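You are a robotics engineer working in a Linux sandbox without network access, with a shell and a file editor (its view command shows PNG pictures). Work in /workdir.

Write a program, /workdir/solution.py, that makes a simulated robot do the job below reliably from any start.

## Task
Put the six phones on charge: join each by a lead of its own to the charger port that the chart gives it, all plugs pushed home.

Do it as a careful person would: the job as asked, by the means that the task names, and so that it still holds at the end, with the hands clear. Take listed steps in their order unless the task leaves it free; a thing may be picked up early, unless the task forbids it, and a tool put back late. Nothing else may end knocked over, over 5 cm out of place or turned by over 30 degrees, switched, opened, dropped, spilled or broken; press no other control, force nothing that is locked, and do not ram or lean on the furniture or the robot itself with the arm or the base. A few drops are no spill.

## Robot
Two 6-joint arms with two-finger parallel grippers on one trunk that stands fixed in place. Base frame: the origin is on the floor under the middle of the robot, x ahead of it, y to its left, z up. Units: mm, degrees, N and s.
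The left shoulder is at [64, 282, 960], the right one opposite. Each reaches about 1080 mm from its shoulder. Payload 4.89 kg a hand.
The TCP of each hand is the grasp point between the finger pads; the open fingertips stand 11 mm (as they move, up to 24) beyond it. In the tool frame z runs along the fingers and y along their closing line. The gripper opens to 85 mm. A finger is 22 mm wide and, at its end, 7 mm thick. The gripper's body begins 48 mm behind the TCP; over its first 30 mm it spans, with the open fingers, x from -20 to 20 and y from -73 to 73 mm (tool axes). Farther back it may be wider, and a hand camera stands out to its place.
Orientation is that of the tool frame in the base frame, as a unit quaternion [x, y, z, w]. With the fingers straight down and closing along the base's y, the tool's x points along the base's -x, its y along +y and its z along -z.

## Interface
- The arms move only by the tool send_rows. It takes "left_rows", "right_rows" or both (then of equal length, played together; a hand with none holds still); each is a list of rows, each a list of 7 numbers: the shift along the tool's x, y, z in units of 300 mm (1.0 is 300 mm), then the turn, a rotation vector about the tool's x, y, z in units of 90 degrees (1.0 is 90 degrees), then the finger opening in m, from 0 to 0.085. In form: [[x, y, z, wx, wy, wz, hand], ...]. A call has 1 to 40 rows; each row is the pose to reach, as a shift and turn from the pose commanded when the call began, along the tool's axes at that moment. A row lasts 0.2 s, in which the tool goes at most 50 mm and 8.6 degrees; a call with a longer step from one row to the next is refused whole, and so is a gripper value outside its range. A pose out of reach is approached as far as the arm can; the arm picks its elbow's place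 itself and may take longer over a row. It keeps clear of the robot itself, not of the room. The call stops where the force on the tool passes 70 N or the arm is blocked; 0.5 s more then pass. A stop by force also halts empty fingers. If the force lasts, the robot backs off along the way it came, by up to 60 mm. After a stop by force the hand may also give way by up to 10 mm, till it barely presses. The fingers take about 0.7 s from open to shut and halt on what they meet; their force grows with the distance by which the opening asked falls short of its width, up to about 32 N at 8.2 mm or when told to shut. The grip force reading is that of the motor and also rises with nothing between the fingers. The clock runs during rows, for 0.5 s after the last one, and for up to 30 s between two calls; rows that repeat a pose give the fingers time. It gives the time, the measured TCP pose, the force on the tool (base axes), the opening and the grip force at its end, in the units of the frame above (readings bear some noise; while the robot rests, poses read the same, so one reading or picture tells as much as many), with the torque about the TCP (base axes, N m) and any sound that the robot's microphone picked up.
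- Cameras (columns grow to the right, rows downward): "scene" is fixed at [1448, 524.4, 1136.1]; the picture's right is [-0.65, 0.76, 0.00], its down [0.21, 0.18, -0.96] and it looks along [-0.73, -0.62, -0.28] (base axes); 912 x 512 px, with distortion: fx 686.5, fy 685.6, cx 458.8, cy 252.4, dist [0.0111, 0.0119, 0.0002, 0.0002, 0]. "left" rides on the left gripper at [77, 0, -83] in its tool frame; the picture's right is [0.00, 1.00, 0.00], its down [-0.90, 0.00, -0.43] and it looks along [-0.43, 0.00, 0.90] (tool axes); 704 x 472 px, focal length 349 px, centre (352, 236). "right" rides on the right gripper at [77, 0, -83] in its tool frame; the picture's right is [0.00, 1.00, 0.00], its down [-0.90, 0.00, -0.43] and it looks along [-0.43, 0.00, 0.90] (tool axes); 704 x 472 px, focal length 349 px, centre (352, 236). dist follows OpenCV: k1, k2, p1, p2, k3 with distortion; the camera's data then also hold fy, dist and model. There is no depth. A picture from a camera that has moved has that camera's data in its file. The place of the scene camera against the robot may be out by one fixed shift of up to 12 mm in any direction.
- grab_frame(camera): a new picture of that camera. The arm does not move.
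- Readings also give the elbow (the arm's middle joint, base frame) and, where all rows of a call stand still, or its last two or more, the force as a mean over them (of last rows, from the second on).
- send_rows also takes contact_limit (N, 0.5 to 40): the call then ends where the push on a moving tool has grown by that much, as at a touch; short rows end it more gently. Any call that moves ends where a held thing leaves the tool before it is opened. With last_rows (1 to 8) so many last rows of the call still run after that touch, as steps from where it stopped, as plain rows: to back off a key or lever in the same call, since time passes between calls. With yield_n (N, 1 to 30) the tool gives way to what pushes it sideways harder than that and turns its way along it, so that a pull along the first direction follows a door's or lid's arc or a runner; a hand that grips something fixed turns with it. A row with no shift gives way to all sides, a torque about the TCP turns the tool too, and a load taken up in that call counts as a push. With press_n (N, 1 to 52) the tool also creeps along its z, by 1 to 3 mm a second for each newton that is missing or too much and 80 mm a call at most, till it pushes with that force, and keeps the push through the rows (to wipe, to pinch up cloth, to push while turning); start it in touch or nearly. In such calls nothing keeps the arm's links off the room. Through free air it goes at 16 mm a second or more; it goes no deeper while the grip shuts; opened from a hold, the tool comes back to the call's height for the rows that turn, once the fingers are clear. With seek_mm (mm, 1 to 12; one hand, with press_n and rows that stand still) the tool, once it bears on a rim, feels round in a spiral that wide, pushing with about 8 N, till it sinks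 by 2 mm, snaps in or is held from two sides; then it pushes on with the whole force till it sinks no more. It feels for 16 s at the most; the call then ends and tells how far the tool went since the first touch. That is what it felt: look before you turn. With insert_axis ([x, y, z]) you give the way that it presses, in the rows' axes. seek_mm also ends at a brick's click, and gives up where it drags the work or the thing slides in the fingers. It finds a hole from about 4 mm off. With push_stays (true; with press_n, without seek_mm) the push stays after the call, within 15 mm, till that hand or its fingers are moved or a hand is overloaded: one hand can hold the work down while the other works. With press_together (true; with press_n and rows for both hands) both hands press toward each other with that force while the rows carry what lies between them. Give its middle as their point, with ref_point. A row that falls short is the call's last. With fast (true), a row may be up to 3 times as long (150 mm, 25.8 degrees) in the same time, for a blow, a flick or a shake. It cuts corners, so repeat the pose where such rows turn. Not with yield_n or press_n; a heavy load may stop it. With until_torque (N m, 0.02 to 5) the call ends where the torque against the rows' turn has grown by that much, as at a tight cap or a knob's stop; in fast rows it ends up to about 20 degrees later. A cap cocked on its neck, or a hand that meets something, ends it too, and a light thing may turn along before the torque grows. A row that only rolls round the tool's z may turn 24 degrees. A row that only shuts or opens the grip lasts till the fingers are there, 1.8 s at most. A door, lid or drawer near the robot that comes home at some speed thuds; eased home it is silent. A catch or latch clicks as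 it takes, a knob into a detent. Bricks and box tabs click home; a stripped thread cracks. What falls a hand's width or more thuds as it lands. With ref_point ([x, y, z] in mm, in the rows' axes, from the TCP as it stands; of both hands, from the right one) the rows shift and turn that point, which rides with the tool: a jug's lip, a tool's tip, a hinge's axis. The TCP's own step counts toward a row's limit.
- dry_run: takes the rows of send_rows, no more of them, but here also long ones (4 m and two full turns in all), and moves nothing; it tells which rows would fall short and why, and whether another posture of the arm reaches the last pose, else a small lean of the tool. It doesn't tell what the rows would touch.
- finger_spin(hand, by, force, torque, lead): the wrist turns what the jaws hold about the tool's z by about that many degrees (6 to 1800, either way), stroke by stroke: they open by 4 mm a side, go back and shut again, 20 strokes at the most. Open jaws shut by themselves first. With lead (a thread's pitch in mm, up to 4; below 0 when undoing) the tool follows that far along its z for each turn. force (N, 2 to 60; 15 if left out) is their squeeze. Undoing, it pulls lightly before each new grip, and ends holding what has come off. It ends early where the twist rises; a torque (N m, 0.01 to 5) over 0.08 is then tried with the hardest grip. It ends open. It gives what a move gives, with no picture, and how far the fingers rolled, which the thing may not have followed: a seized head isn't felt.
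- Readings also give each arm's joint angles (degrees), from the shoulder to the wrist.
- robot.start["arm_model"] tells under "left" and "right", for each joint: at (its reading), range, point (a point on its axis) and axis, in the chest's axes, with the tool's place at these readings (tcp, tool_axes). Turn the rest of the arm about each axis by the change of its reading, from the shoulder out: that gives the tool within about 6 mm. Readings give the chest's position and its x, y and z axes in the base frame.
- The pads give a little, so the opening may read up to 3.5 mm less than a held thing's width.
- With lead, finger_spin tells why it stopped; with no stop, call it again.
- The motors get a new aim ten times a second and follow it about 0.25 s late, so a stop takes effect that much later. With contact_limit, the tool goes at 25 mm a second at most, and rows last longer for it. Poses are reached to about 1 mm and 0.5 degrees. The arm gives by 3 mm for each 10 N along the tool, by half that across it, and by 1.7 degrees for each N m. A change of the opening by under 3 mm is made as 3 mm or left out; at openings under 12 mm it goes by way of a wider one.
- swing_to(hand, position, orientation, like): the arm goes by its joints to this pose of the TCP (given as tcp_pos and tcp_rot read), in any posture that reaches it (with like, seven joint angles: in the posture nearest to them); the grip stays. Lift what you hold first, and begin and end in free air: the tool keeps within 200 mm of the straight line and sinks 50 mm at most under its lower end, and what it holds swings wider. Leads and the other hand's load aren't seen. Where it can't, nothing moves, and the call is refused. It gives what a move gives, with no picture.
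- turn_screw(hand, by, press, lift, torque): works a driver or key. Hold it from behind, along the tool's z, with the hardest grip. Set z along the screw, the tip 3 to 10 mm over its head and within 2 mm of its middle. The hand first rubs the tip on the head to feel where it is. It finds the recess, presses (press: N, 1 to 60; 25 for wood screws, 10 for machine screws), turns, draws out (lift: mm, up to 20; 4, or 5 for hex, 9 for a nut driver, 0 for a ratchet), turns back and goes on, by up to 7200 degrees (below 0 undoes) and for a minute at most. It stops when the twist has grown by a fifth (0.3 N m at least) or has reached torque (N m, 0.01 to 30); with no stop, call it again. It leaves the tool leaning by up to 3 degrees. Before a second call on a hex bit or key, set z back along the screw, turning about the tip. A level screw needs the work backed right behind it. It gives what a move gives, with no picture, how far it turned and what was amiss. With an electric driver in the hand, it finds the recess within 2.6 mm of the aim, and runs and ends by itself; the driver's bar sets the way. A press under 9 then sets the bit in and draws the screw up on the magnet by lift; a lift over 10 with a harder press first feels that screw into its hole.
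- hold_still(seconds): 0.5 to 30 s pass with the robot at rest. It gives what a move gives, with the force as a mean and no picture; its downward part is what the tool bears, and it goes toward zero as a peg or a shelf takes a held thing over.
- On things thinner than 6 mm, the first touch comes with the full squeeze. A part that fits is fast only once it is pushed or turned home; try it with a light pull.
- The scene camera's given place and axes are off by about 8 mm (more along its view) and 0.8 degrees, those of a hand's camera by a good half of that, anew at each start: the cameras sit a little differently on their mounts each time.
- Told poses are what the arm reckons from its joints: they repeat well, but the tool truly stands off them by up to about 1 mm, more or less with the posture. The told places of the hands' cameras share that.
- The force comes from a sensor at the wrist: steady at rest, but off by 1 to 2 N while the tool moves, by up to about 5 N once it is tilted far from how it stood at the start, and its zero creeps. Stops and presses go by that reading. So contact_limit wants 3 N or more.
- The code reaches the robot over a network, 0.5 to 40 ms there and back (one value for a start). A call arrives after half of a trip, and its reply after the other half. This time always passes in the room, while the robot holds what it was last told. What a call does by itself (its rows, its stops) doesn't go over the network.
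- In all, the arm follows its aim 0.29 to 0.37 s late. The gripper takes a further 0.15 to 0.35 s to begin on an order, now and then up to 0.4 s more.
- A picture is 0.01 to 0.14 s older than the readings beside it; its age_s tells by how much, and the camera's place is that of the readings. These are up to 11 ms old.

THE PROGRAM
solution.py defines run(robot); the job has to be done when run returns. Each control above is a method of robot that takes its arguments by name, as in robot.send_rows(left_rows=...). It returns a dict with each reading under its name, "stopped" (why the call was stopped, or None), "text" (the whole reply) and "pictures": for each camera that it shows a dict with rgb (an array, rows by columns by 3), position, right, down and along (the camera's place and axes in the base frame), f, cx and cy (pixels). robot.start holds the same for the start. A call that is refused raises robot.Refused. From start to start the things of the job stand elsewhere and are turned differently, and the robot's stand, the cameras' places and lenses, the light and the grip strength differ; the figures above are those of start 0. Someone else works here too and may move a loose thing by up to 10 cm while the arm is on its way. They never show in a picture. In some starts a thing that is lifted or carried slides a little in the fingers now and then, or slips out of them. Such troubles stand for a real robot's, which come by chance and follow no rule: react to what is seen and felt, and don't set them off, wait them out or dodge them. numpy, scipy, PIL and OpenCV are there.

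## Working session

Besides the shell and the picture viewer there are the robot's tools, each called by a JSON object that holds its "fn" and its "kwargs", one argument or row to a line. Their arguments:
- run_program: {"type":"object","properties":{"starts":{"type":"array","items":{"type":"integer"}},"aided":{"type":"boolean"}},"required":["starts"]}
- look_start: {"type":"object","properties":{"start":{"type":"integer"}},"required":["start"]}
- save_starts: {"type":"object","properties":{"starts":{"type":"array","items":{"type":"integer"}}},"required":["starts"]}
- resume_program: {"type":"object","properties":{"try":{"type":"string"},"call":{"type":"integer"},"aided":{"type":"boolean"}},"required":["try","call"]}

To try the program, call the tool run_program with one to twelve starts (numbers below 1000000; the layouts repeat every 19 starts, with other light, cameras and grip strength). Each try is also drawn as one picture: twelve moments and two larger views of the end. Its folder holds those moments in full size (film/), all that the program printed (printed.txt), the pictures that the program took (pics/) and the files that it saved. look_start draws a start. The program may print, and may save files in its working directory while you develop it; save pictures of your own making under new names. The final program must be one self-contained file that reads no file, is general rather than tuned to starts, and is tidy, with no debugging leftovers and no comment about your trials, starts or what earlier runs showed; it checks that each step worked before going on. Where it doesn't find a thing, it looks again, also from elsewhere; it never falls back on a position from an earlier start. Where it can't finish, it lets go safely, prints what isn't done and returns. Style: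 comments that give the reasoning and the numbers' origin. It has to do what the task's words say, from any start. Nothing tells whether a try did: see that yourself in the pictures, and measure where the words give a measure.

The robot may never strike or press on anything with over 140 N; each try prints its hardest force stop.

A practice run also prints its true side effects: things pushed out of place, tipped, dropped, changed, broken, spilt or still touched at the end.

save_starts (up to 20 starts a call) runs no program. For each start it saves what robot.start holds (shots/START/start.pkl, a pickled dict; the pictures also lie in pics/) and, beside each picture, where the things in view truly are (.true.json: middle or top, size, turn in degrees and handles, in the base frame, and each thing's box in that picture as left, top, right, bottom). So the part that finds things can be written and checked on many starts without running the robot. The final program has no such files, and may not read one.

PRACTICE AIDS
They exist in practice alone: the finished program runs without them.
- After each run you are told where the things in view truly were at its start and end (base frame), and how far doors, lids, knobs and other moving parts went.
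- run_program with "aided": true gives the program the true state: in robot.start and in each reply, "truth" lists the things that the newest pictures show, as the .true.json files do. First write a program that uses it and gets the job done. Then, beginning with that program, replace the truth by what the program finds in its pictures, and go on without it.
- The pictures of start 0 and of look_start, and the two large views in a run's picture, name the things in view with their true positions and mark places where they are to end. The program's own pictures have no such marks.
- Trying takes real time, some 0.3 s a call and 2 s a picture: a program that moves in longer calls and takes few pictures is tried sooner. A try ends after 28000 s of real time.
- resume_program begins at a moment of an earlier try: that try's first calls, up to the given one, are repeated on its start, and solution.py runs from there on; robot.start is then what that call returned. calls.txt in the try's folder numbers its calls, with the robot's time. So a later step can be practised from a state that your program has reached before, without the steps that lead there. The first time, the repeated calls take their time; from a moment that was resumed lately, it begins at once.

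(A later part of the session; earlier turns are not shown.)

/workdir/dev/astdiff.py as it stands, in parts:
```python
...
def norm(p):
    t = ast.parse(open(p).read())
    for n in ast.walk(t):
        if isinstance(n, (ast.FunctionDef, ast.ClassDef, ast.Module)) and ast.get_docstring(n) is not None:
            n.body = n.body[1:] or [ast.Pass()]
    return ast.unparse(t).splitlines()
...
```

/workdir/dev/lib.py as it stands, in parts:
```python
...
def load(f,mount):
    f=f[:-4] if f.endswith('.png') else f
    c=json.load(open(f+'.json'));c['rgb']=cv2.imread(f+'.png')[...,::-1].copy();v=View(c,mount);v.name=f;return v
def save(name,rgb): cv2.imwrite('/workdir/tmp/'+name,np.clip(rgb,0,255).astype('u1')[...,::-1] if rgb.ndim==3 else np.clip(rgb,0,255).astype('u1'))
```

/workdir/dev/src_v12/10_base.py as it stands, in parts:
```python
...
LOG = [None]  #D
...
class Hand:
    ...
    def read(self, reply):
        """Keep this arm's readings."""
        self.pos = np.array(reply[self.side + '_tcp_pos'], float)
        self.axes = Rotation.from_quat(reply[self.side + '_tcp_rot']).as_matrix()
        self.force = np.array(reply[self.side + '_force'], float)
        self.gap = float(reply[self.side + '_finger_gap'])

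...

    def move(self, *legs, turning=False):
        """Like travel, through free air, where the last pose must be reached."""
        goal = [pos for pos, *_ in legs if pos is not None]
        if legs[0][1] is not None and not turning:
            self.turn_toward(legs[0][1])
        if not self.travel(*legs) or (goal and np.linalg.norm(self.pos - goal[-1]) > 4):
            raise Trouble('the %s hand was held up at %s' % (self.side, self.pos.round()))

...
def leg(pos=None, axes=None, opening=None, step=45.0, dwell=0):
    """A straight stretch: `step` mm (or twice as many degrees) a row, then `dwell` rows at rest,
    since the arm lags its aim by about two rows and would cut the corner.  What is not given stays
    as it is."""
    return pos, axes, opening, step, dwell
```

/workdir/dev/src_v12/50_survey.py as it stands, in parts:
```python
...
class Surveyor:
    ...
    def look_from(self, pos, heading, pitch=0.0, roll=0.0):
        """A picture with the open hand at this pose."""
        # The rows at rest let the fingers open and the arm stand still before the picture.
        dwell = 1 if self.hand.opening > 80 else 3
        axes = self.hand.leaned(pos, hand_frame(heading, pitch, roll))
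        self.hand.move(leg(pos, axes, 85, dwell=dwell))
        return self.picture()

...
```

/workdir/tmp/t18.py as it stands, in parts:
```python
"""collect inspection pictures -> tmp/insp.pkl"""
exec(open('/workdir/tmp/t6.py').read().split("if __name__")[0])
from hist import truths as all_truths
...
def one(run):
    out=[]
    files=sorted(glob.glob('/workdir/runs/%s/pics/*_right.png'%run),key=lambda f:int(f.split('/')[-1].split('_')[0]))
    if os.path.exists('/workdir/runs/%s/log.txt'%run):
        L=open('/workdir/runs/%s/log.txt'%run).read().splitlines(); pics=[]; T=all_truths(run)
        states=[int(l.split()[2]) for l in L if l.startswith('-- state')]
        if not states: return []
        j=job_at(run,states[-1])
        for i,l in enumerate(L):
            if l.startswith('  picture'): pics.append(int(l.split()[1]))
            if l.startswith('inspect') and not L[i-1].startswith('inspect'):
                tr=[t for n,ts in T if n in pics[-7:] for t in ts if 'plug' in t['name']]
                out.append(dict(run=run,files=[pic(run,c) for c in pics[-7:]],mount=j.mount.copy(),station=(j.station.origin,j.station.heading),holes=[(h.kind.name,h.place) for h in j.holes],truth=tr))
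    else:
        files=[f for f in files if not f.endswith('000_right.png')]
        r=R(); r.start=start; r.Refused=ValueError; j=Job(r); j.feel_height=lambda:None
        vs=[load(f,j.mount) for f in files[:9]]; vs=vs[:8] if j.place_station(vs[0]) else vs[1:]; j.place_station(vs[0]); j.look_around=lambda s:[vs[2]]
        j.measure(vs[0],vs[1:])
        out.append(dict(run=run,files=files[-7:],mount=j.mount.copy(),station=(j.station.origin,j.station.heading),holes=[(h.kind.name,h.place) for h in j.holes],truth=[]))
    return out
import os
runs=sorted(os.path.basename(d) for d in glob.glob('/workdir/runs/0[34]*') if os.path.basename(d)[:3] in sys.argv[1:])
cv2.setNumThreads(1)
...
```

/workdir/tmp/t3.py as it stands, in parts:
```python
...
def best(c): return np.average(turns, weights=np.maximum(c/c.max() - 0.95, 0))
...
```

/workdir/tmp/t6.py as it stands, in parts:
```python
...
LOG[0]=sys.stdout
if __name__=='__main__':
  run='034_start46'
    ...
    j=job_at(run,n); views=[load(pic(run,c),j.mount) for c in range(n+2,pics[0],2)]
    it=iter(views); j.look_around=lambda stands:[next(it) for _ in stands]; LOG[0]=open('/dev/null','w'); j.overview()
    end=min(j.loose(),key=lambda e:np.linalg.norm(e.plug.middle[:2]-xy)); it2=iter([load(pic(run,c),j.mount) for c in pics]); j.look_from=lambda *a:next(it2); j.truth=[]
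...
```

```bash
cd /workdir && python - <<'E'
def rep(p,old,new):
    s=open(p).read(); assert s.count(old)==1,(p,old); open(p,'w').write(s.replace(old,new))
B='src/10_base.py'; V='src/50_survey.py'
rep(B,'''    def move(self, *legs, turning=False):
        """Like travel, through free air, where the last pose must be reached."""''','''    def move(self, *legs, within=4.0, turning=False):
        """Like travel, through free air, where the last pose must be reached `within` so much."""''')
rep(B,"np.linalg.norm(self.pos - goal[-1]) > 4):","np.linalg.norm(self.pos - goal[-1]) > within):")
rep(V,"""        self.hand.move(leg(pos, axes, 85, dwell=dwell))
""","""        # A picture tells where it was taken, so it does no harm if the arm falls a little short.
        self.hand.move(leg(pos, axes, 85, dwell=dwell), within=25)
""")
E
grep -v '#D$' src/20_camera.py; grep -v '#D$' src/30_station.py
```

```text
# --------------------------------------------------------------------------------- the camera

class View:
    """One picture of the hand camera; `mount` is the shared correction of that camera's place."""

    def __init__(self, picture, mount):
        self.rgb = np.ascontiguousarray(picture['rgb'][..., :3])
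        left, _, right = np.linalg.svd(np.column_stack(
            [picture['right'], picture['down'], picture['along']]))
        self.told_axes, self.told_pos = left @ right, np.array(picture['position'], float)
        self.focal = picture['f']
        # The told centre counts from the picture's corner, OpenCV from the first pixel's middle.
        self.centre = np.array([picture['cx'], picture['cy']]) - 0.5
        self.mount = mount

    @property
    def pos(self):
        return self.told_pos + self.told_axes @ self.mount[:3]

    @property
    def axes(self):
        return self.told_axes @ Rotation.from_rotvec(self.mount[3:]).as_matrix()

    def project(self, points):
        """The pixels at which these places show."""
        seen = (np.asarray(points, float) - self.pos) @ self.axes
        return self.focal * seen[..., :2] / np.maximum(seen[..., 2:], 1e-3) + self.centre

    def rays(self, pixels):
        """The directions in which these pixels look."""
        flat = (np.asarray(pixels, float) - self.centre) / self.focal
        rays = np.concatenate([flat, np.ones_like(flat[..., :1])], -1) @ self.axes.T
        return rays / np.linalg.norm(rays, axis=-1, keepdims=True)

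    def clear_of_open_fingers(self):
        """Mask of the pixels that the open fingers leave free.  They show under row 275, on
        either side of the columns 255 to 450."""
        mask = np.full(self.rgb.shape[:2], 255, np.uint8)
        corners = [[0, 385], [120, 350], [180, 270], [524, 270], [584, 350], [704, 385],
                   [704, 472], [0, 472]]
        cv2.fillPoly(mask, [np.array(corners)], 0)
        mask[:, 255:450] = 255
        return mask

    def sample(self, points, image=None):
        """The picture (or a map made from it) as it shows on this grid of places."""
        image = self.rgb.astype(np.float32) if image is None else image
        return cv2.remap(image, self.project(points).astype(np.float32), None, cv2.INTER_LINEAR)


def grid(origin, across, along, columns, rows):
    """Places origin + column * across + row * along, as an array of rows by columns by 3."""
    return (np.asarray(origin, float) + np.asarray(columns)[None, :, None] * across
            + np.asarray(rows)[:, None, None] * along)


def tints(rgb):
    """Log brightness, blueness and greenness.  Shade changes only the first of them."""
    red, green, blue = np.moveaxis(np.log(np.asarray(rgb, np.float32) + 6.0), -1, 0)
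    return np.stack([(red + green + blue) / 3, blue - red, green - (red + blue) / 2], -1)


def calibrate(views, mount):
    """Correct `mount` in place, and return the places of the features that it was fitted to.

    The camera sits several mm off its told place, but a plug must meet its port within 1 mm.
    Two sight lines to the same feature must cross; with the hand turned differently between the
    pictures, that is true for only one shift and turn of the camera on its mount.
    """
    # The low contrast threshold lets the grain of the wood count too.
    sift = cv2.SIFT_create(1500, 3, 0.012, 10, 1.6, True)
    features = [sift.detectAndCompute(cv2.cvtColor(view.rgb, cv2.COLOR_RGB2GRAY),
                                      view.clear_of_open_fingers()) for view in views]
    pairs = []
    for a, b in itertools.combinations(range(len(views)), 2):
        (points_a, marks_a), (points_b, marks_b) = features[a], features[b]
        if min(len(points_a), len(points_b)) >= 2:
            pairs += [[a, *points_a[best.queryIdx].pt, b, *points_b[best.trainIdx].pt]
                      for best, second in cv2.BFMatcher().knnMatch(marks_a, marks_b, k=2)
                      if best.distance < 0.78 * second.distance]
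    pairs = np.array(pairs).reshape(-1, 6)

    def sight_lines(sightings):
        origins, rays = np.empty((len(sightings), 3)), np.empty((len(sightings), 3))
        for index, view in enumerate(views):
            own = sightings[:, 0] == index
            origins[own], rays[own] = view.pos, view.rays(sightings[own, 1:])
        return origins, rays

    def misses(trial, chosen):
        """By how many pixels each pair of sight lines fails to cross."""
        mount[:] = trial
        (from_a, ray_a), (from_b, ray_b) = sight_lines(chosen[:, :3]), sight_lines(chosen[:, 3:])
        across_a, across_b = np.cross(from_b - from_a, ray_a), np.cross(from_b - from_a, ray_b)
        spread = np.sqrt((across_a ** 2 + across_b ** 2).sum(1)) + 1e-9
        return views[0].focal * (across_a * ray_b).sum(1) / spread

    # 8 mm and 1 degree on the mount can make 20 pixels; false matches drop out as the fit narrows.
    mount[:] = 0
    for limit in (20.0, 6.0, 2.5, 1.2):
        kept = pairs[abs(misses(mount.copy(), pairs)) < limit]
        if len(kept) < 60:
            raise Trouble('the pictures share too few features to calibrate the camera')
        mount[:] = least_squares(misses, mount.copy(), args=(kept,), loss='cauchy',
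                                 f_scale=limit / 4, x_scale=[1, 1, 1, 0.003, 0.003, 0.003]).x
    (from_a, ray_a), (from_b, ray_b) = sight_lines(kept[:, :3]), sight_lines(kept[:, 3:])
    normal = np.cross(ray_a, ray_b)
    square = (normal ** 2).sum(1)
    depth = (np.cross(from_b - from_a, ray_b) * normal).sum(1) / (square + 1e-12)
    # Sight lines less than 15 degrees apart tell little of the depth.
    return (from_a + depth[:, None] * ray_a)[square > np.sin(np.radians(15)) ** 2]


# -------------------------------------------------------------------------------- the station

# The furniture, measured with the calibrated camera.  Heights count from the table top, and
# "ahead" from the line of the phones' front ends toward the leads.
PHONE_PITCH, PHONE_WIDTH, PHONE_LENGTH, PHONE_BOTTOM, PHONE_TOP = 78.0, 66.5, 146.0, 66.0, 75.0
SOCKET_SIZE, SOCKET_HEIGHT = (9.6, 3.8), 70.0
PORT_PITCH, PORT_SIZE, PORT_HEIGHT = 48.0, (13.4, 5.6), 27.0
CHARGER_AHEAD, CHARGER_LENGTH, CHARGER_TOP = 48.0, 298.0, 44.0
AXIS_DROP = 0.9  # a seated plug bears no load this far under the middle of the dark opening
USUAL_TABLE = 740.0  # a work table's height: for the first rough look, until it is measured


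def unlikeness(tint, other):
    """How far tints differ from another in colour, whatever their brightness."""
    return np.hypot(*np.moveaxis(tint[..., 1:] - other[1:], -1, 0))


def wood_tint(tint):
    """The commonest tint among these pixels: that of the table, which fills most of them."""
    tint = tint.reshape(-1, 3)
    wood = np.median(tint, 0)
    for reach in (0.3, 0.15, 0.1):
        near = unlikeness(tint, wood) < reach
        wood = np.median(tint[near], 0) if near.any() else wood
    return wood


def find_rack(view, table):
    """Middle of the phones' front line and the heading in which their sockets face, or None.

    Seen from above, the rack is a comb: six bars that are not wood, with wood between them.
    """
    step = 2.0
    below = np.append(view.pos[:2], table + PHONE_TOP)
    columns, rows = np.arange(-400, 400, step), np.arange(-400, 160, step)
    comb = np.zeros((int(PHONE_LENGTH / step) + 7, int(6 * PHONE_PITCH / step) + 1), np.float32)
    across = (np.arange(comb.shape[1]) * step) % PHONE_PITCH - PHONE_PITCH / 2
    bars = abs(across) < PHONE_WIDTH / 2
    comb[3:-4, bars] = 1
    comb = np.where(comb > 0, 1 / comb.sum(), -1 / (comb == 0).sum()).astype(np.float32)
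    best = (0.25, None)  # half of what a rack in plain view scores
    wood = None
    for heading in np.arange(70.0, 110.5, 1.0):
        places = grid(below, direction(heading - 90), direction(heading), columns, rows)
        seen = view.sample(places, view.clear_of_open_fingers()) > 250
        tint = tints(view.sample(places))
        wood = wood_tint(tint[seen]) if wood is None else wood
        foreign = np.clip(unlikeness(tint, wood) / 0.3, 0, 1)
        scores = cv2.matchTemplate(np.where(seen, foreign, 0.5).astype(np.float32), comb,
                                   cv2.TM_CCORR)
        _, score, _, (column, row) = cv2.minMaxLoc(scores)
        if score > best[0]:
            best = (score, (places[row + comb.shape[0] - 4, column + comb.shape[1] // 2], heading))
    return best[1]


def find_hole(views, guess, heading, size, reach):
    """Middle of the dark opening of this size on an upright face near `guess`, and its contrast.

    Each picture is laid onto trial faces.  Only on the true one do they all show, at the same
    place, a box that is darker than each of its four borders.  `reach` bounds the search across,
    ahead and up.
    """
    step, border = 0.25, 1.5
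    across, ahead = direction(heading - 90), direction(heading)
    width, height, rim = (int(round(length / step)) | 1 for length in (*size, border))
    aside, above = (width + rim) // 2, (height + rim) // 2
    pad_x, pad_z = aside + rim, above + rim
    columns = np.arange(-int(reach[0] / step) - pad_x, int(reach[0] / step) + pad_x + 1) * step
    rows = np.arange(-int(reach[2] / step) - pad_z, int(reach[2] / step) + pad_z + 1) * step
    maps = [np.log(view.rgb.max(2).astype(np.float32) + 4) for view in views]
    best = (guess, 0.0)
    for depth in np.arange(-reach[1], reach[1] + step, step) if views else ():
        places = grid(guess + depth * ahead, across, UP, columns, rows)
        total = 0
        for view, brightness in zip(views, maps):
            face = view.sample(places, brightness)
            box, upright, level = (cv2.blur(face, shape) for shape in
                                   ((width, height), (rim, height), (width, rim)))
            borders = np.array([np.roll(upright, aside, 1), np.roll(upright, -aside, 1),
                                np.roll(level, above, 0), np.roll(level, -above, 0)])
            total = total + (borders.mean(0) + borders.min(0)) / 2 - box
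        total = total[pad_z:-pad_z, pad_x:-pad_x] / len(views)
        _, contrast, _, (column, row) = cv2.minMaxLoc(total)
        if contrast > best[1]:
            best = (places[row + pad_z, column + pad_x], contrast)
    return best


def good_views(views, point, heading):
    """Those of the views that show an opening here from its front, and at over a pixel a mm."""
    chosen = []
    for view in views:
        sight = view.pos - point
        column, row = view.project(point).round().astype(int)
        rows, columns = view.rgb.shape[:2]
        distance = np.linalg.norm(sight)
        if (distance < 290 and sight @ direction(heading) > 0.4 * distance
                and 25 < column < columns - 25 and 15 < row < rows - 15
                and view.clear_of_open_fingers()[row + 5, column]):
            chosen.append(view)
    return chosen


class Station:
    """Charger and rack.  The origin is on the table, under the middle of the charger's face."""

    def __init__(self, origin, heading):
        self.origin, self.heading = np.asarray(origin, float), heading
        self.across, self.ahead = direction(heading - 90), direction(heading)
        self.cast = 1.0  # red over blue of a white thing in this camera's pictures

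    @property
    def table(self):
        return self.origin[2]

    def at(self, across, ahead, height=0.0):
        """The place so far along the charger away from the robot, before it, and over the table."""
        return self.origin + across * self.across + ahead * self.ahead + height * UP

    def local(self, points):
        """The reverse of `at`."""
        return (np.asarray(points) - self.origin) @ np.column_stack([self.across, self.ahead, UP])

    def holds(self, points, margin=0.0):
        """Which of the points lie within `margin` of the charger, or of the rack with its phones.
        The shelf stands out 5 mm from under the phones, and 13 mm beside them."""
        across, ahead, height = np.moveaxis(self.local(points), -1, 0)
        charger = ((abs(across) < CHARGER_LENGTH / 2 + margin) & (ahead < margin)
                   & (height < CHARGER_TOP + margin))
        rack = ((abs(across) < 3 * PHONE_PITCH + 7 + margin) & (ahead < 5 - CHARGER_AHEAD + margin)
                & (height < PHONE_TOP + margin))
        return charger | rack

    def hides(self, eye, places):
        """Which of these places on the table the furniture hides from that eye."""
        rise = (eye - places) / (eye[2] - places[..., 2:])
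        heights = (0, 20, 39, 55, 71)  # over the places; they meet the tops of charger and phones
        return np.any([self.holds(places + height * rise, 2.0) for height in heights], 0)
```

```bash
cd /workdir && grep -v '#D$' src/35_chart.py
```

```text
# ---------------------------------------------------------------------------------- the chart

class Chart:
    """The board behind the rack, as the plane that most of the features there lie in."""

    SWATCH, ROW_PITCHES = (66.0, 28.0), (36.0, 48.0)  # its fields as measured, some 40 mm apart
    MARGINS = (236.0, 76.0)  # from the middle of the first field to the near edge and to the top

    def __init__(self, features, station):
        across, ahead, height = station.local(features).T
        behind = -ahead - CHARGER_AHEAD - PHONE_LENGTH
        points = features[(abs(across) < 400) & (behind > 15) & (behind < 400)
                          & (height > PHONE_TOP)]
        if len(points) < 15:
            raise Trouble('no chart is seen behind the rack')
        # Of 400 planes through three features each, the fullest that faces the leads is kept.
        trios = points[np.random.default_rng(0).integers(len(points), size=(400, 3))]
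        normals = np.cross(trios[:, 1] - trios[:, 0], trios[:, 2] - trios[:, 0])
        normals /= np.linalg.norm(normals, axis=1, keepdims=True) + 1e-9
        fitting = abs(((points - trios[:, :1]) * normals[:, None]).sum(2)) < 3.0
        facing = abs(normals @ station.ahead) > 0.7
        points = points[fitting[np.argmax(fitting.sum(1) * facing)]]
        self.middle = points.mean(0)
        normal = np.linalg.svd(points - self.middle, full_matrices=False)[2][2]
        self.normal = normal * np.sign(normal @ station.ahead)
        self.across = np.cross(self.normal, UP) / np.linalg.norm(np.cross(self.normal, UP))
        self.down = np.cross(self.normal, self.across)
        self.corner = None  # at the top of the edge next to the robot; found by `read`

    def clears(self, elbow, wrist):
        """Whether a forearm keeps off the board.  Its tube is 76 mm thick, and the housing of the
        wrist's first joint stands out by up to 70 mm; 10 mm are added for errors."""
        beyond = np.linspace(elbow, wrist, 40) - self.corner
        outside = np.maximum(-beyond @ np.column_stack([self.across, self.down]), 0)
        apart = np.hypot(np.maximum(beyond @ self.normal, 0), np.linalg.norm(outside, axis=1))
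        return apart.min() > 48 and apart[-1] > 80

    def read(self, view, phones):
        """For each row from the top the phone whose colour it shows, and the paper's colour.

        `phones` holds the phones' colours.  None is returned unless this picture shows six even
        fields, one under the other, of which each is clearly like one of the phones.
        """
        step = 2.0
        span = np.arange(-300, 300, step)
        places = grid(self.middle, self.across, self.down, span, span)
        rgb = view.sample(places)
        seen = view.sample(places, view.clear_of_open_fingers()) > 250
        near = rgb[seen & (np.linalg.norm(places - self.middle, axis=2) < 80)]
        if len(near) < 200:
            return None
        paper = np.median(near[near.min(1) > np.median(near.min(1))], 0)
        hue = (tints(rgb) - tints(paper))[..., 1:]
        coloured = (np.clip(np.linalg.norm(hue, axis=2) / 0.3, 0, 1) * seen).astype(np.float32)
        width, height = (int(length / step) for length in self.SWATCH)
        # The column of fields is a comb of six colourful bars with paper around them.
        columns = []
        for pitch in np.arange(*self.ROW_PITCHES):
            tops = 3 + (np.arange(6) * pitch / step).round().astype(int)
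            comb = np.zeros((tops[-1] + height + 3, width + 8), np.float32)
            for top in tops:
                comb[top:top + height, 4:-4] = 1
            comb = np.where(comb > 0, 1 / comb.sum(), -1 / (comb == 0).sum()).astype(np.float32)
            scores = cv2.matchTemplate(coloured, comb, cv2.TM_CCORR)
            peaks = np.argwhere((scores == cv2.dilate(scores, np.ones((15, 15)))) & (scores > 0.3))
            columns += [(scores[row, column], [
                np.s_[row + top + 3:row + top + height - 3, column + 9:column + width - 1]
                for top in tops]) for row, column in peaks]
        phone_hues = (tints(phones) - tints(paper))[:, 1:]
        bright = rgb.max(2)
        for _, boxes in sorted(columns, key=lambda column: -column[0]):
            # Lettering is colourful at its edges too, but not of an even brightness.
            if all(seen[box].mean() > 0.9 and bright[box].std() < 0.15 * bright[box].mean()
                   for box in boxes):
                hues = np.array([np.median(hue[box], (0, 1)) for box in boxes])
                unlike = np.linalg.norm(hues[:, None] - phone_hues[None], axis=2)
                order = unlike.argmin(1)
                if len(set(order)) == 6:
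                    self.corner = (places[boxes[0]].mean((0, 1)) - self.MARGINS[0] * self.across
                                   - self.MARGINS[1] * self.down)
                    return order, paper
        return None


def phone_colours(view, station):
    """The colours of the phones' backs, from the robot's side of the rack outward."""
    colours = []
    for slot in range(6):
        front = station.at((slot - 2.5) * PHONE_PITCH, -CHARGER_AHEAD, PHONE_TOP)
        patch = grid(front, station.across, -station.ahead, range(-20, 21, 2), range(15, 70, 2))
        colours.append(np.median(view.sample(patch), (0, 1)))
    return np.array(colours)


def first_port_is_nearest(view, station):
    """Whether the numbers on the charger's top rise away from the robot.  Half way up, a 1 is
    only a stem, with less than half the ink of a 6."""
    inks = []
    for slot in (0, 5):
        front = station.at((slot - 2.5) * PORT_PITCH, 0, CHARGER_TOP)
        label = view.sample(grid(front, station.across, -station.ahead, np.arange(-16, 16, 0.5),
                                 np.arange(11, 20, 0.5))).mean(2)
        inks.append((label < 0.6 * np.percentile(label, 80)).mean())
    return inks[0] < inks[1]
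```

```bash
cd /workdir && grep -v '#D$' src/40_plugs.py | head -372
```

```text
# ---------------------------------------------------------------------------------- the leads

class Kind:
    """The shape of a plug, measured in close pictures; the widths agree with the grip's reading."""

    def __init__(self, name, width, height, length, tip_width, tip_length):
        self.name, self.width, self.height, self.length = name, width, height, length
        self.tip_width, self.tip_length = tip_width, tip_length


WIDE, SMALL = Kind('wide', 16.0, 8.0, 24.0, 12.0, 9.0), Kind('small', 12.0, 7.0, 22.0, 8.3, 6.5)
SLEEVE_LENGTH, SLEEVE_WIDTH, CABLE_WIDTH, CABLE_LENGTH = 10.0, 5.5, 3.6, 355.0


class Plug:
    """Where a plug lies.  `front` is the middle of its body's front face, where the metal tip
    begins; `heading` points from there back to its cable, and that end is raised by `tilt`.

    The `score` tells how well its outline fits the picture: a plug in the open scores 0.7, one
    among cables 0.55, and cables alone up to 0.45.
    """

    def __init__(self, kind, front, heading, white, score, tilt=0.0):
        self.kind, self.front, self.heading, self.tilt = kind, front, heading % 360, tilt
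        self.white, self.score = white, score
        self.measured = False  # whether its height and tilt are known for sure
        self.axis = np.cos(np.radians(tilt)) * direction(heading) + np.sin(np.radians(tilt)) * UP

    def at(self, back):
        """The point of its axis so far behind the front face."""
        return self.front + back * self.axis

    @property
    def middle(self):
        return self.at(self.kind.length / 2)

    @property
    def cable_end(self):
        return self.at(self.kind.length + SLEEVE_LENGTH)

    def spine(self):
        """Points along its axis from the tip to the sleeve's end, and its half width at each."""
        kind = self.kind
        backs = np.arange(-kind.tip_length, kind.length + SLEEVE_LENGTH + 1, 3.0)
        widths = np.select([backs < 0, backs < kind.length + 1], [kind.tip_width, kind.width],
                           SLEEVE_WIDTH)
        return self.at(backs[:, None]), widths / 2

    def moved(self, shift, turn=0.0, tilt=0.0, kind=None):
        """The same plug shifted, turned about its middle and given this tilt."""
        kind = kind or self.kind
        plug = Plug(kind, self.front, self.heading + turn, self.white, self.score, tilt)
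        plug.front = self.middle + shift - kind.length / 2 * plug.axis
        return plug


@functools.lru_cache(2000)
def outline(kind, step, slant=(0.0, 0.0)):
    """A filter that answers 1 to this plug's outline, and the row of its body's front face.

    Rows run from the tip back along the cable.  The first layer weighs what has the plug's own
    colour, the second what has the other.  Seen from aside, a plug shows its flanks too and looks
    wider and longer by its height times `slant` (less a little for its rounded edges).
    """
    fine = 0.25
    across, back = np.meshgrid(np.arange(-16, 16 + fine, fine), np.arange(-16, 46 + fine, fine))
    wider, longer = 0.4 * kind.height * np.array(slant)
    shape = ((abs(across) < kind.width / 2 + wider) & (back > -longer)
             & (back < kind.length + longer))
    shape |= ((abs(across) < kind.tip_width / 2 + wider / 2)
              & (back > -kind.tip_length - longer / 2) & (back < 1))
    shape |= (abs(across) < SLEEVE_WIDTH / 2) & (back > 1) & (back < kind.length + SLEEVE_LENGTH)
    shape |= (abs(across) < CABLE_WIDTH / 2) & (back > 1)
    inward = cv2.distanceTransform(shape.astype(np.uint8), cv2.DIST_L2, 3) * fine
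    outward = cv2.distanceTransform((~shape).astype(np.uint8), cv2.DIST_L2, 3) * fine
    # The outline tells most, so the body's core counts for less; the cable soon bends away.
    fade = np.clip((kind.length + 19 - back) / 9, 0, 1)
    inside = shape * np.where(inward < 2.5, 1.0, 0.5) * fade
    outside = (~shape & (outward < 3.0)) * fade
    own = inside / inside.sum() - outside / outside.sum()
    # The other colour may lie over the plug or beside it, and the metal tip may show either.
    other = own * np.where(shape, np.where(back < 0, 1.0, 0.6), 0.3)
    every = int(round(step / fine))
    weights = cv2.blur(np.dstack([own, other]).astype(np.float32), (every | 1, every | 1))
    return weights[::every, ::every] * every ** 2, int(round(16 / step))


def distinct(plugs):
    """The surest of these sightings, without those that overlap a surer one."""
    kept = []
    for plug in sorted(plugs, key=lambda plug: -plug.score):
        spine = np.array([plug.at(back) for back in (0, 11, 22)])
        if plug.score > 0.35 and all(np.linalg.norm(spine - other.at(back), axis=1).min() > 9
                                     for other in kept for back in (-4, 4, 12, 20, 28)):
            kept.append(plug)
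    return kept


class Tabletop:
    """What one picture shows of the table in front of the station, as maps at 0.5 mm a cell.

    `cover` tells how much of a cell is not wood, and `colours` parts that into black and white.
    """

    STEP = 0.5

    def __init__(self, view, station):
        self.eye, self.station = view.pos, station
        self.height = station.table + 4.0  # half way up a plug
        self.origin = station.at(-330, -46, 4.0)
        places = grid(self.origin, station.across, station.ahead, np.arange(0, 720, self.STEP),
                      np.arange(0, 366, self.STEP))
        rgb = view.sample(places)
        self.seen = ((view.sample(places, view.clear_of_open_fingers()) > 250)
                     & ~station.hides(view.pos, places[::4, ::4]).repeat(4, 0).repeat(4, 1))
        # White, black and metal all lack the wood's yellow, so the share of it that is missing
        # in a cell tells how much of the cell is covered, however blurred the picture is.
        yellow = rgb[..., 0] - rgb[..., 2] * station.cast
        bright = rgb.mean(2) + 1
        tint = tints(rgb[::4, ::4])
        wood = wood_tint(tint[self.seen[::4, ::4]])
        bare = (unlikeness(tint, wood) < 0.12) & self.seen[::4, ::4]
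        bare = cv2.erode(bare.astype(np.uint8), np.ones((3, 3), np.uint8)).astype(np.float32)

        def of_bare_wood(values):
            """The values as the wood close by has them, in whatever shade lies there."""
            total, weight = (
                cv2.GaussianBlur(layer, (0, 0), 3) + 0.01 * cv2.GaussianBlur(layer, (0, 0), 15)
                for layer in (values[::4, ::4] * bare, bare))
            usual = np.median(values[::4, ::4][bare > 0]) if bare.any() else 1.0
            return cv2.resize((total + 1e-5 * usual) / (weight + 1e-5), values.shape[::-1])

        self.cover = np.clip(1.25 * (0.9 - yellow / np.maximum(of_bare_wood(yellow), 3)), 0, 1)
        self.cover[~self.seen] = 0.4
        # In log brightness, black plugs lie 0.55 or more under the wood's and white ones above it.
        whiteness = np.clip((np.log(bright / of_bare_wood(bright)) + 0.35) / 0.45, 0, 1)
        whiteness[~self.seen] = 0.5
        self.colours = self.cover[..., None] * np.dstack([1 - whiteness, whiteness])
        # The table's top is the hull of the wood; the dark floor beyond it is no plug.
        self.on_table = np.zeros(self.seen.shape, np.uint8)
        solid = cv2.findNonZero(cv2.erode(bare, np.ones((3, 3), np.uint8)).astype(np.uint8))
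        if solid is not None:
            cv2.fillConvexPoly(self.on_table, cv2.convexHull(solid) * 4, 1)
            self.on_table = cv2.dilate(self.on_table, np.ones((17, 17), np.uint8))

    def cells(self, points):
        """The column and row of the maps in which each of these places lies."""
        offset = np.asarray(points) - self.origin
        return np.stack([offset @ self.station.across, offset @ self.station.ahead], -1) / self.STEP

    def read(self, layer, points):
        """A map's values at a grid of places."""
        cells = self.cells(points).astype(np.float32)
        return cv2.remap(layer.astype(np.float32, copy=False), cells, None, cv2.INTER_LINEAR,
                         borderMode=cv2.BORDER_REPLICATE)

    def as_seen(self, points):
        """Where things that are not on the table appear in the maps."""
        sight = points - self.eye
        return self.eye + sight * (self.height - self.eye[2]) / sight[..., 2:]

    def clutter(self):
        """A map of where there is no bare table."""
        return np.where(self.on_table > 0, self.cover, 1).astype(np.float32)

    def without(self, plugs):
        """The map of colours without these plugs; a cable of the other colour on them stays."""
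        layers = [self.colours[..., white] * self.seen for white in (0, 1)]
        for plug in plugs:
            side = direction(plug.heading - 90)
            for point, girth in zip(*plug.spine()):
                box = np.array([(girth + 1.5) * side, 3 * plug.axis, girth / 2 * UP])
                corners = point + np.array(list(itertools.product((-1, 1), repeat=3))) @ box
                cells = cv2.convexHull(self.cells(self.as_seen(corners)).round().astype(np.int32))
                metal = (point - plug.front) @ plug.axis < 0
                for layer in layers if metal else [layers[int(plug.white)]]:
                    cv2.fillConvexPoly(layer, cells, 0)
        return np.dstack(layers)

    def fit(self, rough, turns):
        """The best fit within 7 mm and these turns of a roughly known plug, at its height."""
        kind, sight, fits = rough.kind, rough.middle - self.eye, []
        weights, front_row = outline(kind, self.STEP, tuple(
            round(abs(sight @ direction(rough.heading + turn) / sight[2]), 1) for turn in (-90, 0)))
        weights = weights[..., ::-1].copy() if rough.white else weights
        columns = (np.arange(weights.shape[1] + 28) - weights.shape[1] // 2 - 14) * self.STEP
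        rows = (np.arange(weights.shape[0] + 28) - front_row - 14) * self.STEP
        for turn in turns:
            trial = rough.moved(0, turn, rough.tilt)
            places = grid(trial.front, direction(trial.heading - 90), trial.axis, columns, rows)
            scores = cv2.matchTemplate(self.read(self.colours, self.as_seen(places)), weights,
                                       cv2.TM_CCORR)
            _, score, _, (column, row) = cv2.minMaxLoc(scores)
            fits.append((score, *places[row + front_row, column + weights.shape[1] // 2], turn))
        # The mean over the fits that are nearly as good as the best is finer than their steps.
        fits = np.array(fits)
        score = fits[:, 0].max()
        *front, turn = np.average(fits[:, 1:], 0, np.maximum(fits[:, 0] - score + 0.015, 0))
        plug = Plug(kind, np.array(front), rough.heading + turn, rough.white, score, rough.tilt)
        # A body of the other colour is another plug.
        body = grid(plug.front, direction(plug.heading - 90), plug.axis, np.arange(-5, 6),
                    np.arange(kind.length))
        black, white = self.read(self.colours, self.as_seen(body)).mean((0, 1))
        plug.score -= 0.3 * ((white > black) != plug.white)
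        return plug

    def plug_near(self, rough, kinds):
        """The plug of one of these kinds that fits best near a roughly known one."""
        rough = max((self.fit(rough.moved(0, 0, rough.tilt, kind), range(-12, 13, 6))
                     for kind in kinds), key=lambda plug: plug.score)
        return self.fit(rough, range(-5, 6))

    def plugs(self):
        """All that looks like a loose plug, the surest first.

        An outline half way between the two kinds is run over a coarser map at every 15 degrees.
        Where it answers, both kinds are fitted, either way round.
        """
        colours = cv2.resize(self.colours, None, fx=0.5, fy=0.5, interpolation=cv2.INTER_AREA)
        weights, front_row = outline(Kind('either', 14.5, 7.5, 23.0, 10.0, 8.0), 1.0)
        middle = np.array([weights.shape[1] // 2, front_row + 11.5])
        headings, answers = np.arange(0, 360, 15), []
        for heading in headings:
            turn = cv2.getRotationMatrix2D(middle, float(self.station.heading - heading), 1.0)
            turn[:, 2] += 36 - middle
            turned = cv2.warpAffine(weights[..., 0], turn, (73, 73))
            answers.append(cv2.filter2D(colours, -1, turned))
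        found = []
        for white in (0, 1):
            mixed = [answer[..., white] + 0.4 * answer[..., 1 - white] for answer in answers]
            best, which = np.max(mixed, 0), np.argmax(mixed, 0)
            best[~(self.seen & (self.on_table > 0))[::2, ::2]] = 0
            nearby = cv2.dilate(best, np.ones((9, 9), np.uint8))
            peaks = np.argwhere((best == nearby) & (best > 0.25))
            for row, column in sorted(peaks, key=lambda peak: -best[tuple(peak)])[:20]:
                middle = self.origin + column * self.station.across + row * self.station.ahead
                if all(np.linalg.norm(middle - plug.middle) > 11 or plug.score < 0.6
                       for plug in found):
                    rough = Plug(WIDE, middle, headings[which[row, column]], bool(white), 0.0)
                    rough.front = middle - WIDE.length / 2 * rough.axis
                    found += [self.plug_near(rough.moved(0, flip), (WIDE, SMALL))
                              for flip in (0, 180)]
        return distinct(found)

    def links(self, start, heading, white, plugs):
        """For each plug, how well a cable of this colour is seen to run to it from `start`.

        Many paths are grown at once, 4 mm a step, and those are kept that stay on such a cable
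        and bend least.  The answer is near 1 for an unbroken cable and 0 where no path arrives.
        """
        cable = 0.4 * self.cover + 0.6 * self.colours[..., int(white)]
        cable = cv2.GaussianBlur(cable, (0, 0), 1.2)
        cable[~self.seen | (self.on_table == 0)] = 0.55  # a cable may or may not be there
        turns = np.array([0, -5, 5, -11, 11, -19, 19, -28, 28])  # at most a radius of 8 mm
        ends = np.array([plug.cable_end for plug in plugs]).reshape(-1, 3)
        arrivals = np.array([plug.heading + 180 for plug in plugs])
        places = start + np.array([-2, 0, 2])[:, None] * direction(heading - 90)
        headings, bends, costs = np.full(3, float(heading)), np.zeros(3), np.zeros(3)
        best = np.zeros(len(plugs))
        for count in range(1, int(1.25 * CABLE_LENGTH / 4)):
            jerks = turns - bends[:, None]
            costs = (costs[:, None] + (turns / 45) ** 2 + (jerks / 30) ** 2).ravel()
            bends, headings = np.tile(turns, len(bends)), (headings[:, None] + turns).ravel()
            angles = np.radians(headings)
            places = places.repeat(len(turns), 0) + 4 * np.column_stack(
                [np.cos(angles), np.sin(angles), 0 * angles])
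            costs += 1 - self.read(cable, places[None])[0]
            # Of paths within 2 mm and 10 degrees of each other, only the best goes on.
            order = np.argsort(costs)
            states = np.column_stack([places[order, :2] / 2, headings[order] / 10]).round()
            kept = order[np.sort(np.unique(states @ [1e6, 1e3, 1], return_index=True)[1])[:600]]
            places, headings, bends, costs = places[kept], headings[kept], bends[kept], costs[kept]
            if count > 0.8 * CABLE_LENGTH / 4:
                there = ((np.linalg.norm(places[:, None, :2] - ends[:, :2], axis=2) < 5)
                         & (abs(wrapped(headings[:, None] - arrivals)) < 35))
                best = np.maximum(best, (there * (1 - costs[:, None] / count)).max(0))
        return best


class Overlay(Tabletop):
    """What pictures from several sides have in common, as if seen from far above.

    Cables and plugs in the air appear at another place in each picture, and so drop out, while a
    plug that lies on the table under them stays whole.
    """

    def __init__(self, tops):
        vars(self).update(vars(tops[0]))
        seen = np.array([top.seen for top in tops])
        self.eye, self.seen = self.origin + 1e6 * UP, seen.any(0)
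        self.cover = np.where(seen == self.seen, [top.cover for top in tops], 1).min(0)
        # The colour is that which most of the pictures show there.
        colours = sum(top.colours * top.seen[..., None] for top in tops) + np.float32(1e-6)
        self.colours = colours * (self.cover / colours.sum(2))[..., None]
        self.on_table = np.max([top.on_table for top in tops], 0)


def in_space(rough, top, slanted):
    """A plug's true height and tilt, from its fits to a picture from above and one from aside.

    To each eye, the plug's axis lies in one plane with its fit; the two planes cross in it.
    """
    plug, other = (tabletop.plug_near(rough, [rough.kind]) for tabletop in (top, slanted))
    eye, other_eye = top.eye, slanted.eye
    normal = np.cross(plug.front - eye, plug.axis)
    other_normal = np.cross(other.front - other_eye, other.axis)
    axis = np.cross(normal, other_normal)
    axis *= np.sign(axis @ plug.axis) / np.linalg.norm(axis)
    sight = plug.front - eye
    front = eye + sight * ((other_eye - eye) @ other_normal) / (sight @ other_normal)
    score = (plug.score + other.score) / 2
    tilt = np.clip(np.degrees(np.arcsin(axis[2])), -50, 50)
    return Plug(plug.kind, front, heading_of(axis), rough.white, score, tilt)


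def locate(rough, eye, top, slanted):
    """Measure a plug that was seen from `eye` in two close pictures.

    It may hang on a cable, and so be anywhere along that line of sight; low is likelier.
    """
    table, found = top.station.table, []
    for height in range(4, 60, 9):
        along = (eye - rough.middle) * (table + height - rough.middle[2]) / (eye - rough.middle)[2]
        found.append(in_space(rough.moved(along), top, slanted))
        if found[-1].score > 0.62 and abs(found[-1].middle[2] - table - height) < 7:
            break
    likeliest = max(found, key=lambda plug: plug.score - abs(plug.middle[2] - table) / 500)
    plug = in_space(likeliest, top, slanted)
    # On a plug that lies flat, this reads 2 degrees of tilt too little and 1.5 mm of height too
    # much, and scatters by as much again.  Within that, a plug is taken to lie flat on the table.
    tilt = plug.tilt + 2 if abs(plug.tilt + 2) > 4 else 0.0
    resting = plug.kind.height / 2 + plug.kind.length / 2 * np.sin(np.radians(abs(tilt)))
    free = plug.middle[2] - table - resting
    return plug.moved(-(free if free < 5 else 1.5) * UP, 0, tilt)


def as_seated(plug, views):
    """How a plug that is to sit in a hole really stands, scored by the sharpness of its flanks.

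    Averaged along the plug, the flanks of body and sleeve are sharpest at the true turn, whatever
    lies behind them.  A tilt shows as a turn to those views that see the plug from aside.
    """
    kind = plug.kind
    columns, shifts = np.arange(-14, 14.1, 0.25), np.arange(-2.5, 2.6, 0.25)
    parts = ((kind.width, kind.height, np.arange(2, kind.length - 1)),
             (SLEEVE_WIDTH - 0.5, 0, kind.length + np.arange(2, SLEEVE_LENGTH - 1)))
    maps = [np.ascontiguousarray(tints(view.rgb)[..., :2]) for view in views]
    trials = []
    for turn, tilt in itertools.product(range(-12, 13), range(-12, 13, 3)):
        trial = Plug(kind, plug.front, plug.heading + turn, plug.white, 0.0, tilt)
        across = direction(trial.heading - 90)
        for view, tint in zip(views, maps):
            sight, sharpness = trial.middle - view.pos, 0
            for width, height, rows in parts:
                flank = width / 2 + 0.4 * height * abs(sight @ across / sight[2])
                places = grid(trial.front, across, trial.axis, columns, rows)
                profile = view.sample(places, tint).mean(0)
                edges = np.linalg.norm(profile[6:] - profile[:-6], axis=1)
                left, right = (np.interp(shifts + side * flank, columns[3:-3], edges)
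                               for side in (-1, 1))
                sharpness += np.sqrt(left * right) / len(parts)
            trial.score += sharpness.max() / len(views)
        trials.append(trial)
    # Where the views cannot tell, the plug is taken to be level.
    return max(trials, key=lambda trial: trial.score * (1 - abs(trial.tilt) / 300))


def stands_out(plug, views, station):
    """How far a plug in a hole stands out, give or take a constant for its kind.

    The camera's place is only good to 1 mm, so the ends of the body are measured against an edge
```

```bash
cd /workdir && sh dev/build.sh && cat > tmp/t30.py <<'E'
exec(open('/workdir/tmp/t6.py').read().split("if __name__")[0])
from multiprocessing import Pool
import os,inspect
LOG[0]=open('/dev/null','w'); cv2.setNumThreads(1)
src=open('/workdir/src/30_station.py').read()
fn=src[src.index('def find_rack'):src.index('def find_hole')].replace('best = (0.25, None)','best = (-1, None)').replace('return best[1]','return best, wood').replace('def find_rack','def fr')
exec(fn)
def one(run):
    files=sorted(glob.glob('/workdir/runs/%s/pics/*_right.png'%run),key=lambda f:int(f.split('/')[-1].split('_')[0]))
    files=[f for f in files if not f.endswith('000_right.png')]
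    v=load(files[0],np.zeros(6)); (s,b),w=fr(v,740.)
    return run,s,b[0].round(),b[1],np.round(w*100),files[0]
runs=sorted(os.path.basename(d) for d in glob.glob('/workdir/runs/0[34]*') if os.path.basename(d)[:3] in ('035','037','038','039','041','042','043','044','047','048'))
with Pool(4) as p: R=p.map(one,runs)
for r in sorted(R,key=lambda r:r[1])[:14]: print(r[0],'%.2f'%r[1],*r[2:])
print(len(R),np.percentile([r[1] for r in R],[10,50,90])*100)
E
python tmp/t30.py
```

```text
048_start391 0.14 [ 878. -160.  815.] 91.0 [540. -12.   1.] /workdir/runs/048_start391/pics/005_right.png
047_start3013 0.17 [ 791. -138.  815.] 90.0 [412. -25.   3.] /workdir/runs/047_start3013/pics/005_right.png
048_start395 0.45 [ 797. -127.  815.] 90.0 [502. -58.   5.] /workdir/runs/048_start395/pics/005_right.png
043_start315 0.45 [ 789. -129.  815.] 90.0 [486. -42.   3.] /workdir/runs/043_start315/pics/005_right.png
044_start315 0.45 [ 789. -129.  815.] 90.0 [486. -42.   3.] /workdir/runs/044_start315/pics/005_right.png
035_start111 0.46 [ 798. -128.  815.] 89.0 [496. -43.   6.] /workdir/runs/035_start111/pics/005_right.png
038_start215 0.46 [ 798. -177.  815.] 90.0 [490. -46.   5.] /workdir/runs/038_start215/pics/005_right.png
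037_start190 0.47 [ 793. -128.  815.] 90.0 [485. -41.   6.] /workdir/runs/037_start190/pics/005_right.png
047_start3022 0.47 [ 792. -174.  815.] 89.0 [495. -44.   5.] /workdir/runs/047_start3022/pics/005_right.png
035_start46 0.47 [ 794. -127.  815.] 90.0 [498. -45.   6.] /workdir/runs/035_start46/pics/005_right.png
037_start207 0.47 [ 797. -123.  815.] 90.0 [484. -46.   7.] /workdir/runs/037_start207/pics/005_right.png
035_start151 0.48 [ 800. -132.  815.] 90.0 [508. -52.   6.] /workdir/runs/035_start151/pics/005_right.png
048_start384 0.49 [ 798. -222.  815.] 90.0 [491. -32.   4.] /workdir/runs/048_start384/pics/005_right.png
038_start219 0.49 [ 798. -118.  815.] 90.0 [504. -40.   4.] /workdir/runs/038_start219/pics/005_right.png
84 [47.  55.5 58.9]
```

```bash
cd /workdir && python - <<'E'
from PIL import Image
fs=['runs/048_start391/pics/005_right.png','runs/048_start391/pics/007_right.png','runs/047_start3013/pics/005_right.png','runs/047_start3013/pics/007_right.png']
ims=[Image.open(f).convert('RGB') for f in fs]
m=Image.new('RGB',(1408,944))
for i,im in enumerate(ims): m.paste(im,(704*(i%2),472*(i//2)))
m.save('tmp/m.png')
E
head -30 runs/048_start391/log.txt | cut -c1-200
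```

```text
    l 6 aim [ 520.  460. 1100.] at [ 520.3  459.7 1100.2] F [ 0.4 -0.8 -0.7] gap 85.2 t 1.9  
    r 10 aim [ 560. -130. 1100.] at [ 560.1 -129.4 1099.9] F [ 0.1 -0.8 -0.1] gap 85.2 t 4.5  
    r 7 aim [ 780. -130. 1090.] at [ 780.  -130.1 1089.6] F [ 0.  -0.8 -0.6] gap 85.2 t 6.6  
  picture 4
rack (0.25, None)
    r 4 aim [ 760.  -30. 1090.] at [ 759.5  -30.  1090.3] F [ 0.8 -1.1 -0.1] gap 85.2 t 8.6  
  picture 6
rack (0.5526027679443359, (array([ 787.2, -117.3,  815. ]), np.float64(90.0)))
    r 8 aim [857.2 -69.3 950. ] at [857.5 -69.3 950.2] F [-0.9 -0.4  1.2] gap 85.2 t 11.3  
  picture 8
    r 10 aim [837.2 -69.3 970. ] at [837.  -68.7 970.1] F [ 0.8  0.  -1.3] gap 85.2 t 14.2  
  picture 10
    r 4 aim [717.2 -69.3 970. ] at [716.6 -69.6 969.9] F [ 1.4 -0.7 -1.1] gap 85.2 t 15.7  
  picture 12
    r 11 aim [687.2 -49.3 940. ] at [687.3 -49.4 940. ] F [0.3 0.  0. ] gap 85.2 t 18.6  
  picture 14
    r 9 aim [667.2 -79.3 862. ] at [667.3 -79.1 861.6] F [ 1.8 -0.3 -1.9] gap 85.2 t 21.1  
  picture 16
    r 4 aim [787.2 -79.3 862. ] at [787.  -79.8 862. ] F [ 1.7 -0.7 -1.7] gap 85.2 t 22.5  
  picture 18
    r 4 aim [902.2 -79.3 865. ] at [902.1 -79.2 864.8] F [ 0.8 -0.5 -0.9] gap 85.2 t 24.0  
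  picture 20
calibration 3716 1119 [1.7 0.3 6. ] [0.1 6.3 3.2] median px 0.15
rack (0.5357946157455444, (array([ 794.9, -119. ,  815. ]), np.float64(90.0)))
ports [(array([-121. ,   -6.3,   26.8]), 0.95), (array([-73. ,  -6.5,  26.5]), 0.88), (array([-24.8,  -6.5,  26.5]), 0.89), (array([23.2, -6.2, 27. ]), 1.05), (array([71.2, -5.7, 27.5]), 0.85), (array
station [794.  -77.1 740. ] 90.2132164149675
chart 528 [ 825.6 -323.9  897.5] [-1.2 96.6 26. ] [ 712.1 -373.5  829.8] [1020.5 -304.4 1086.2]
socket [-194.8  -47.    70. ] 0.61 was [-195.  -48.   70.] 0.0
socket [-117.   -47.8   70. ] 0.58 was [-117.  -48.   70.] 0.0
socket [-39.  -47.8  70. ] 0.66 was [-39. -48.  70.] 0.0
```

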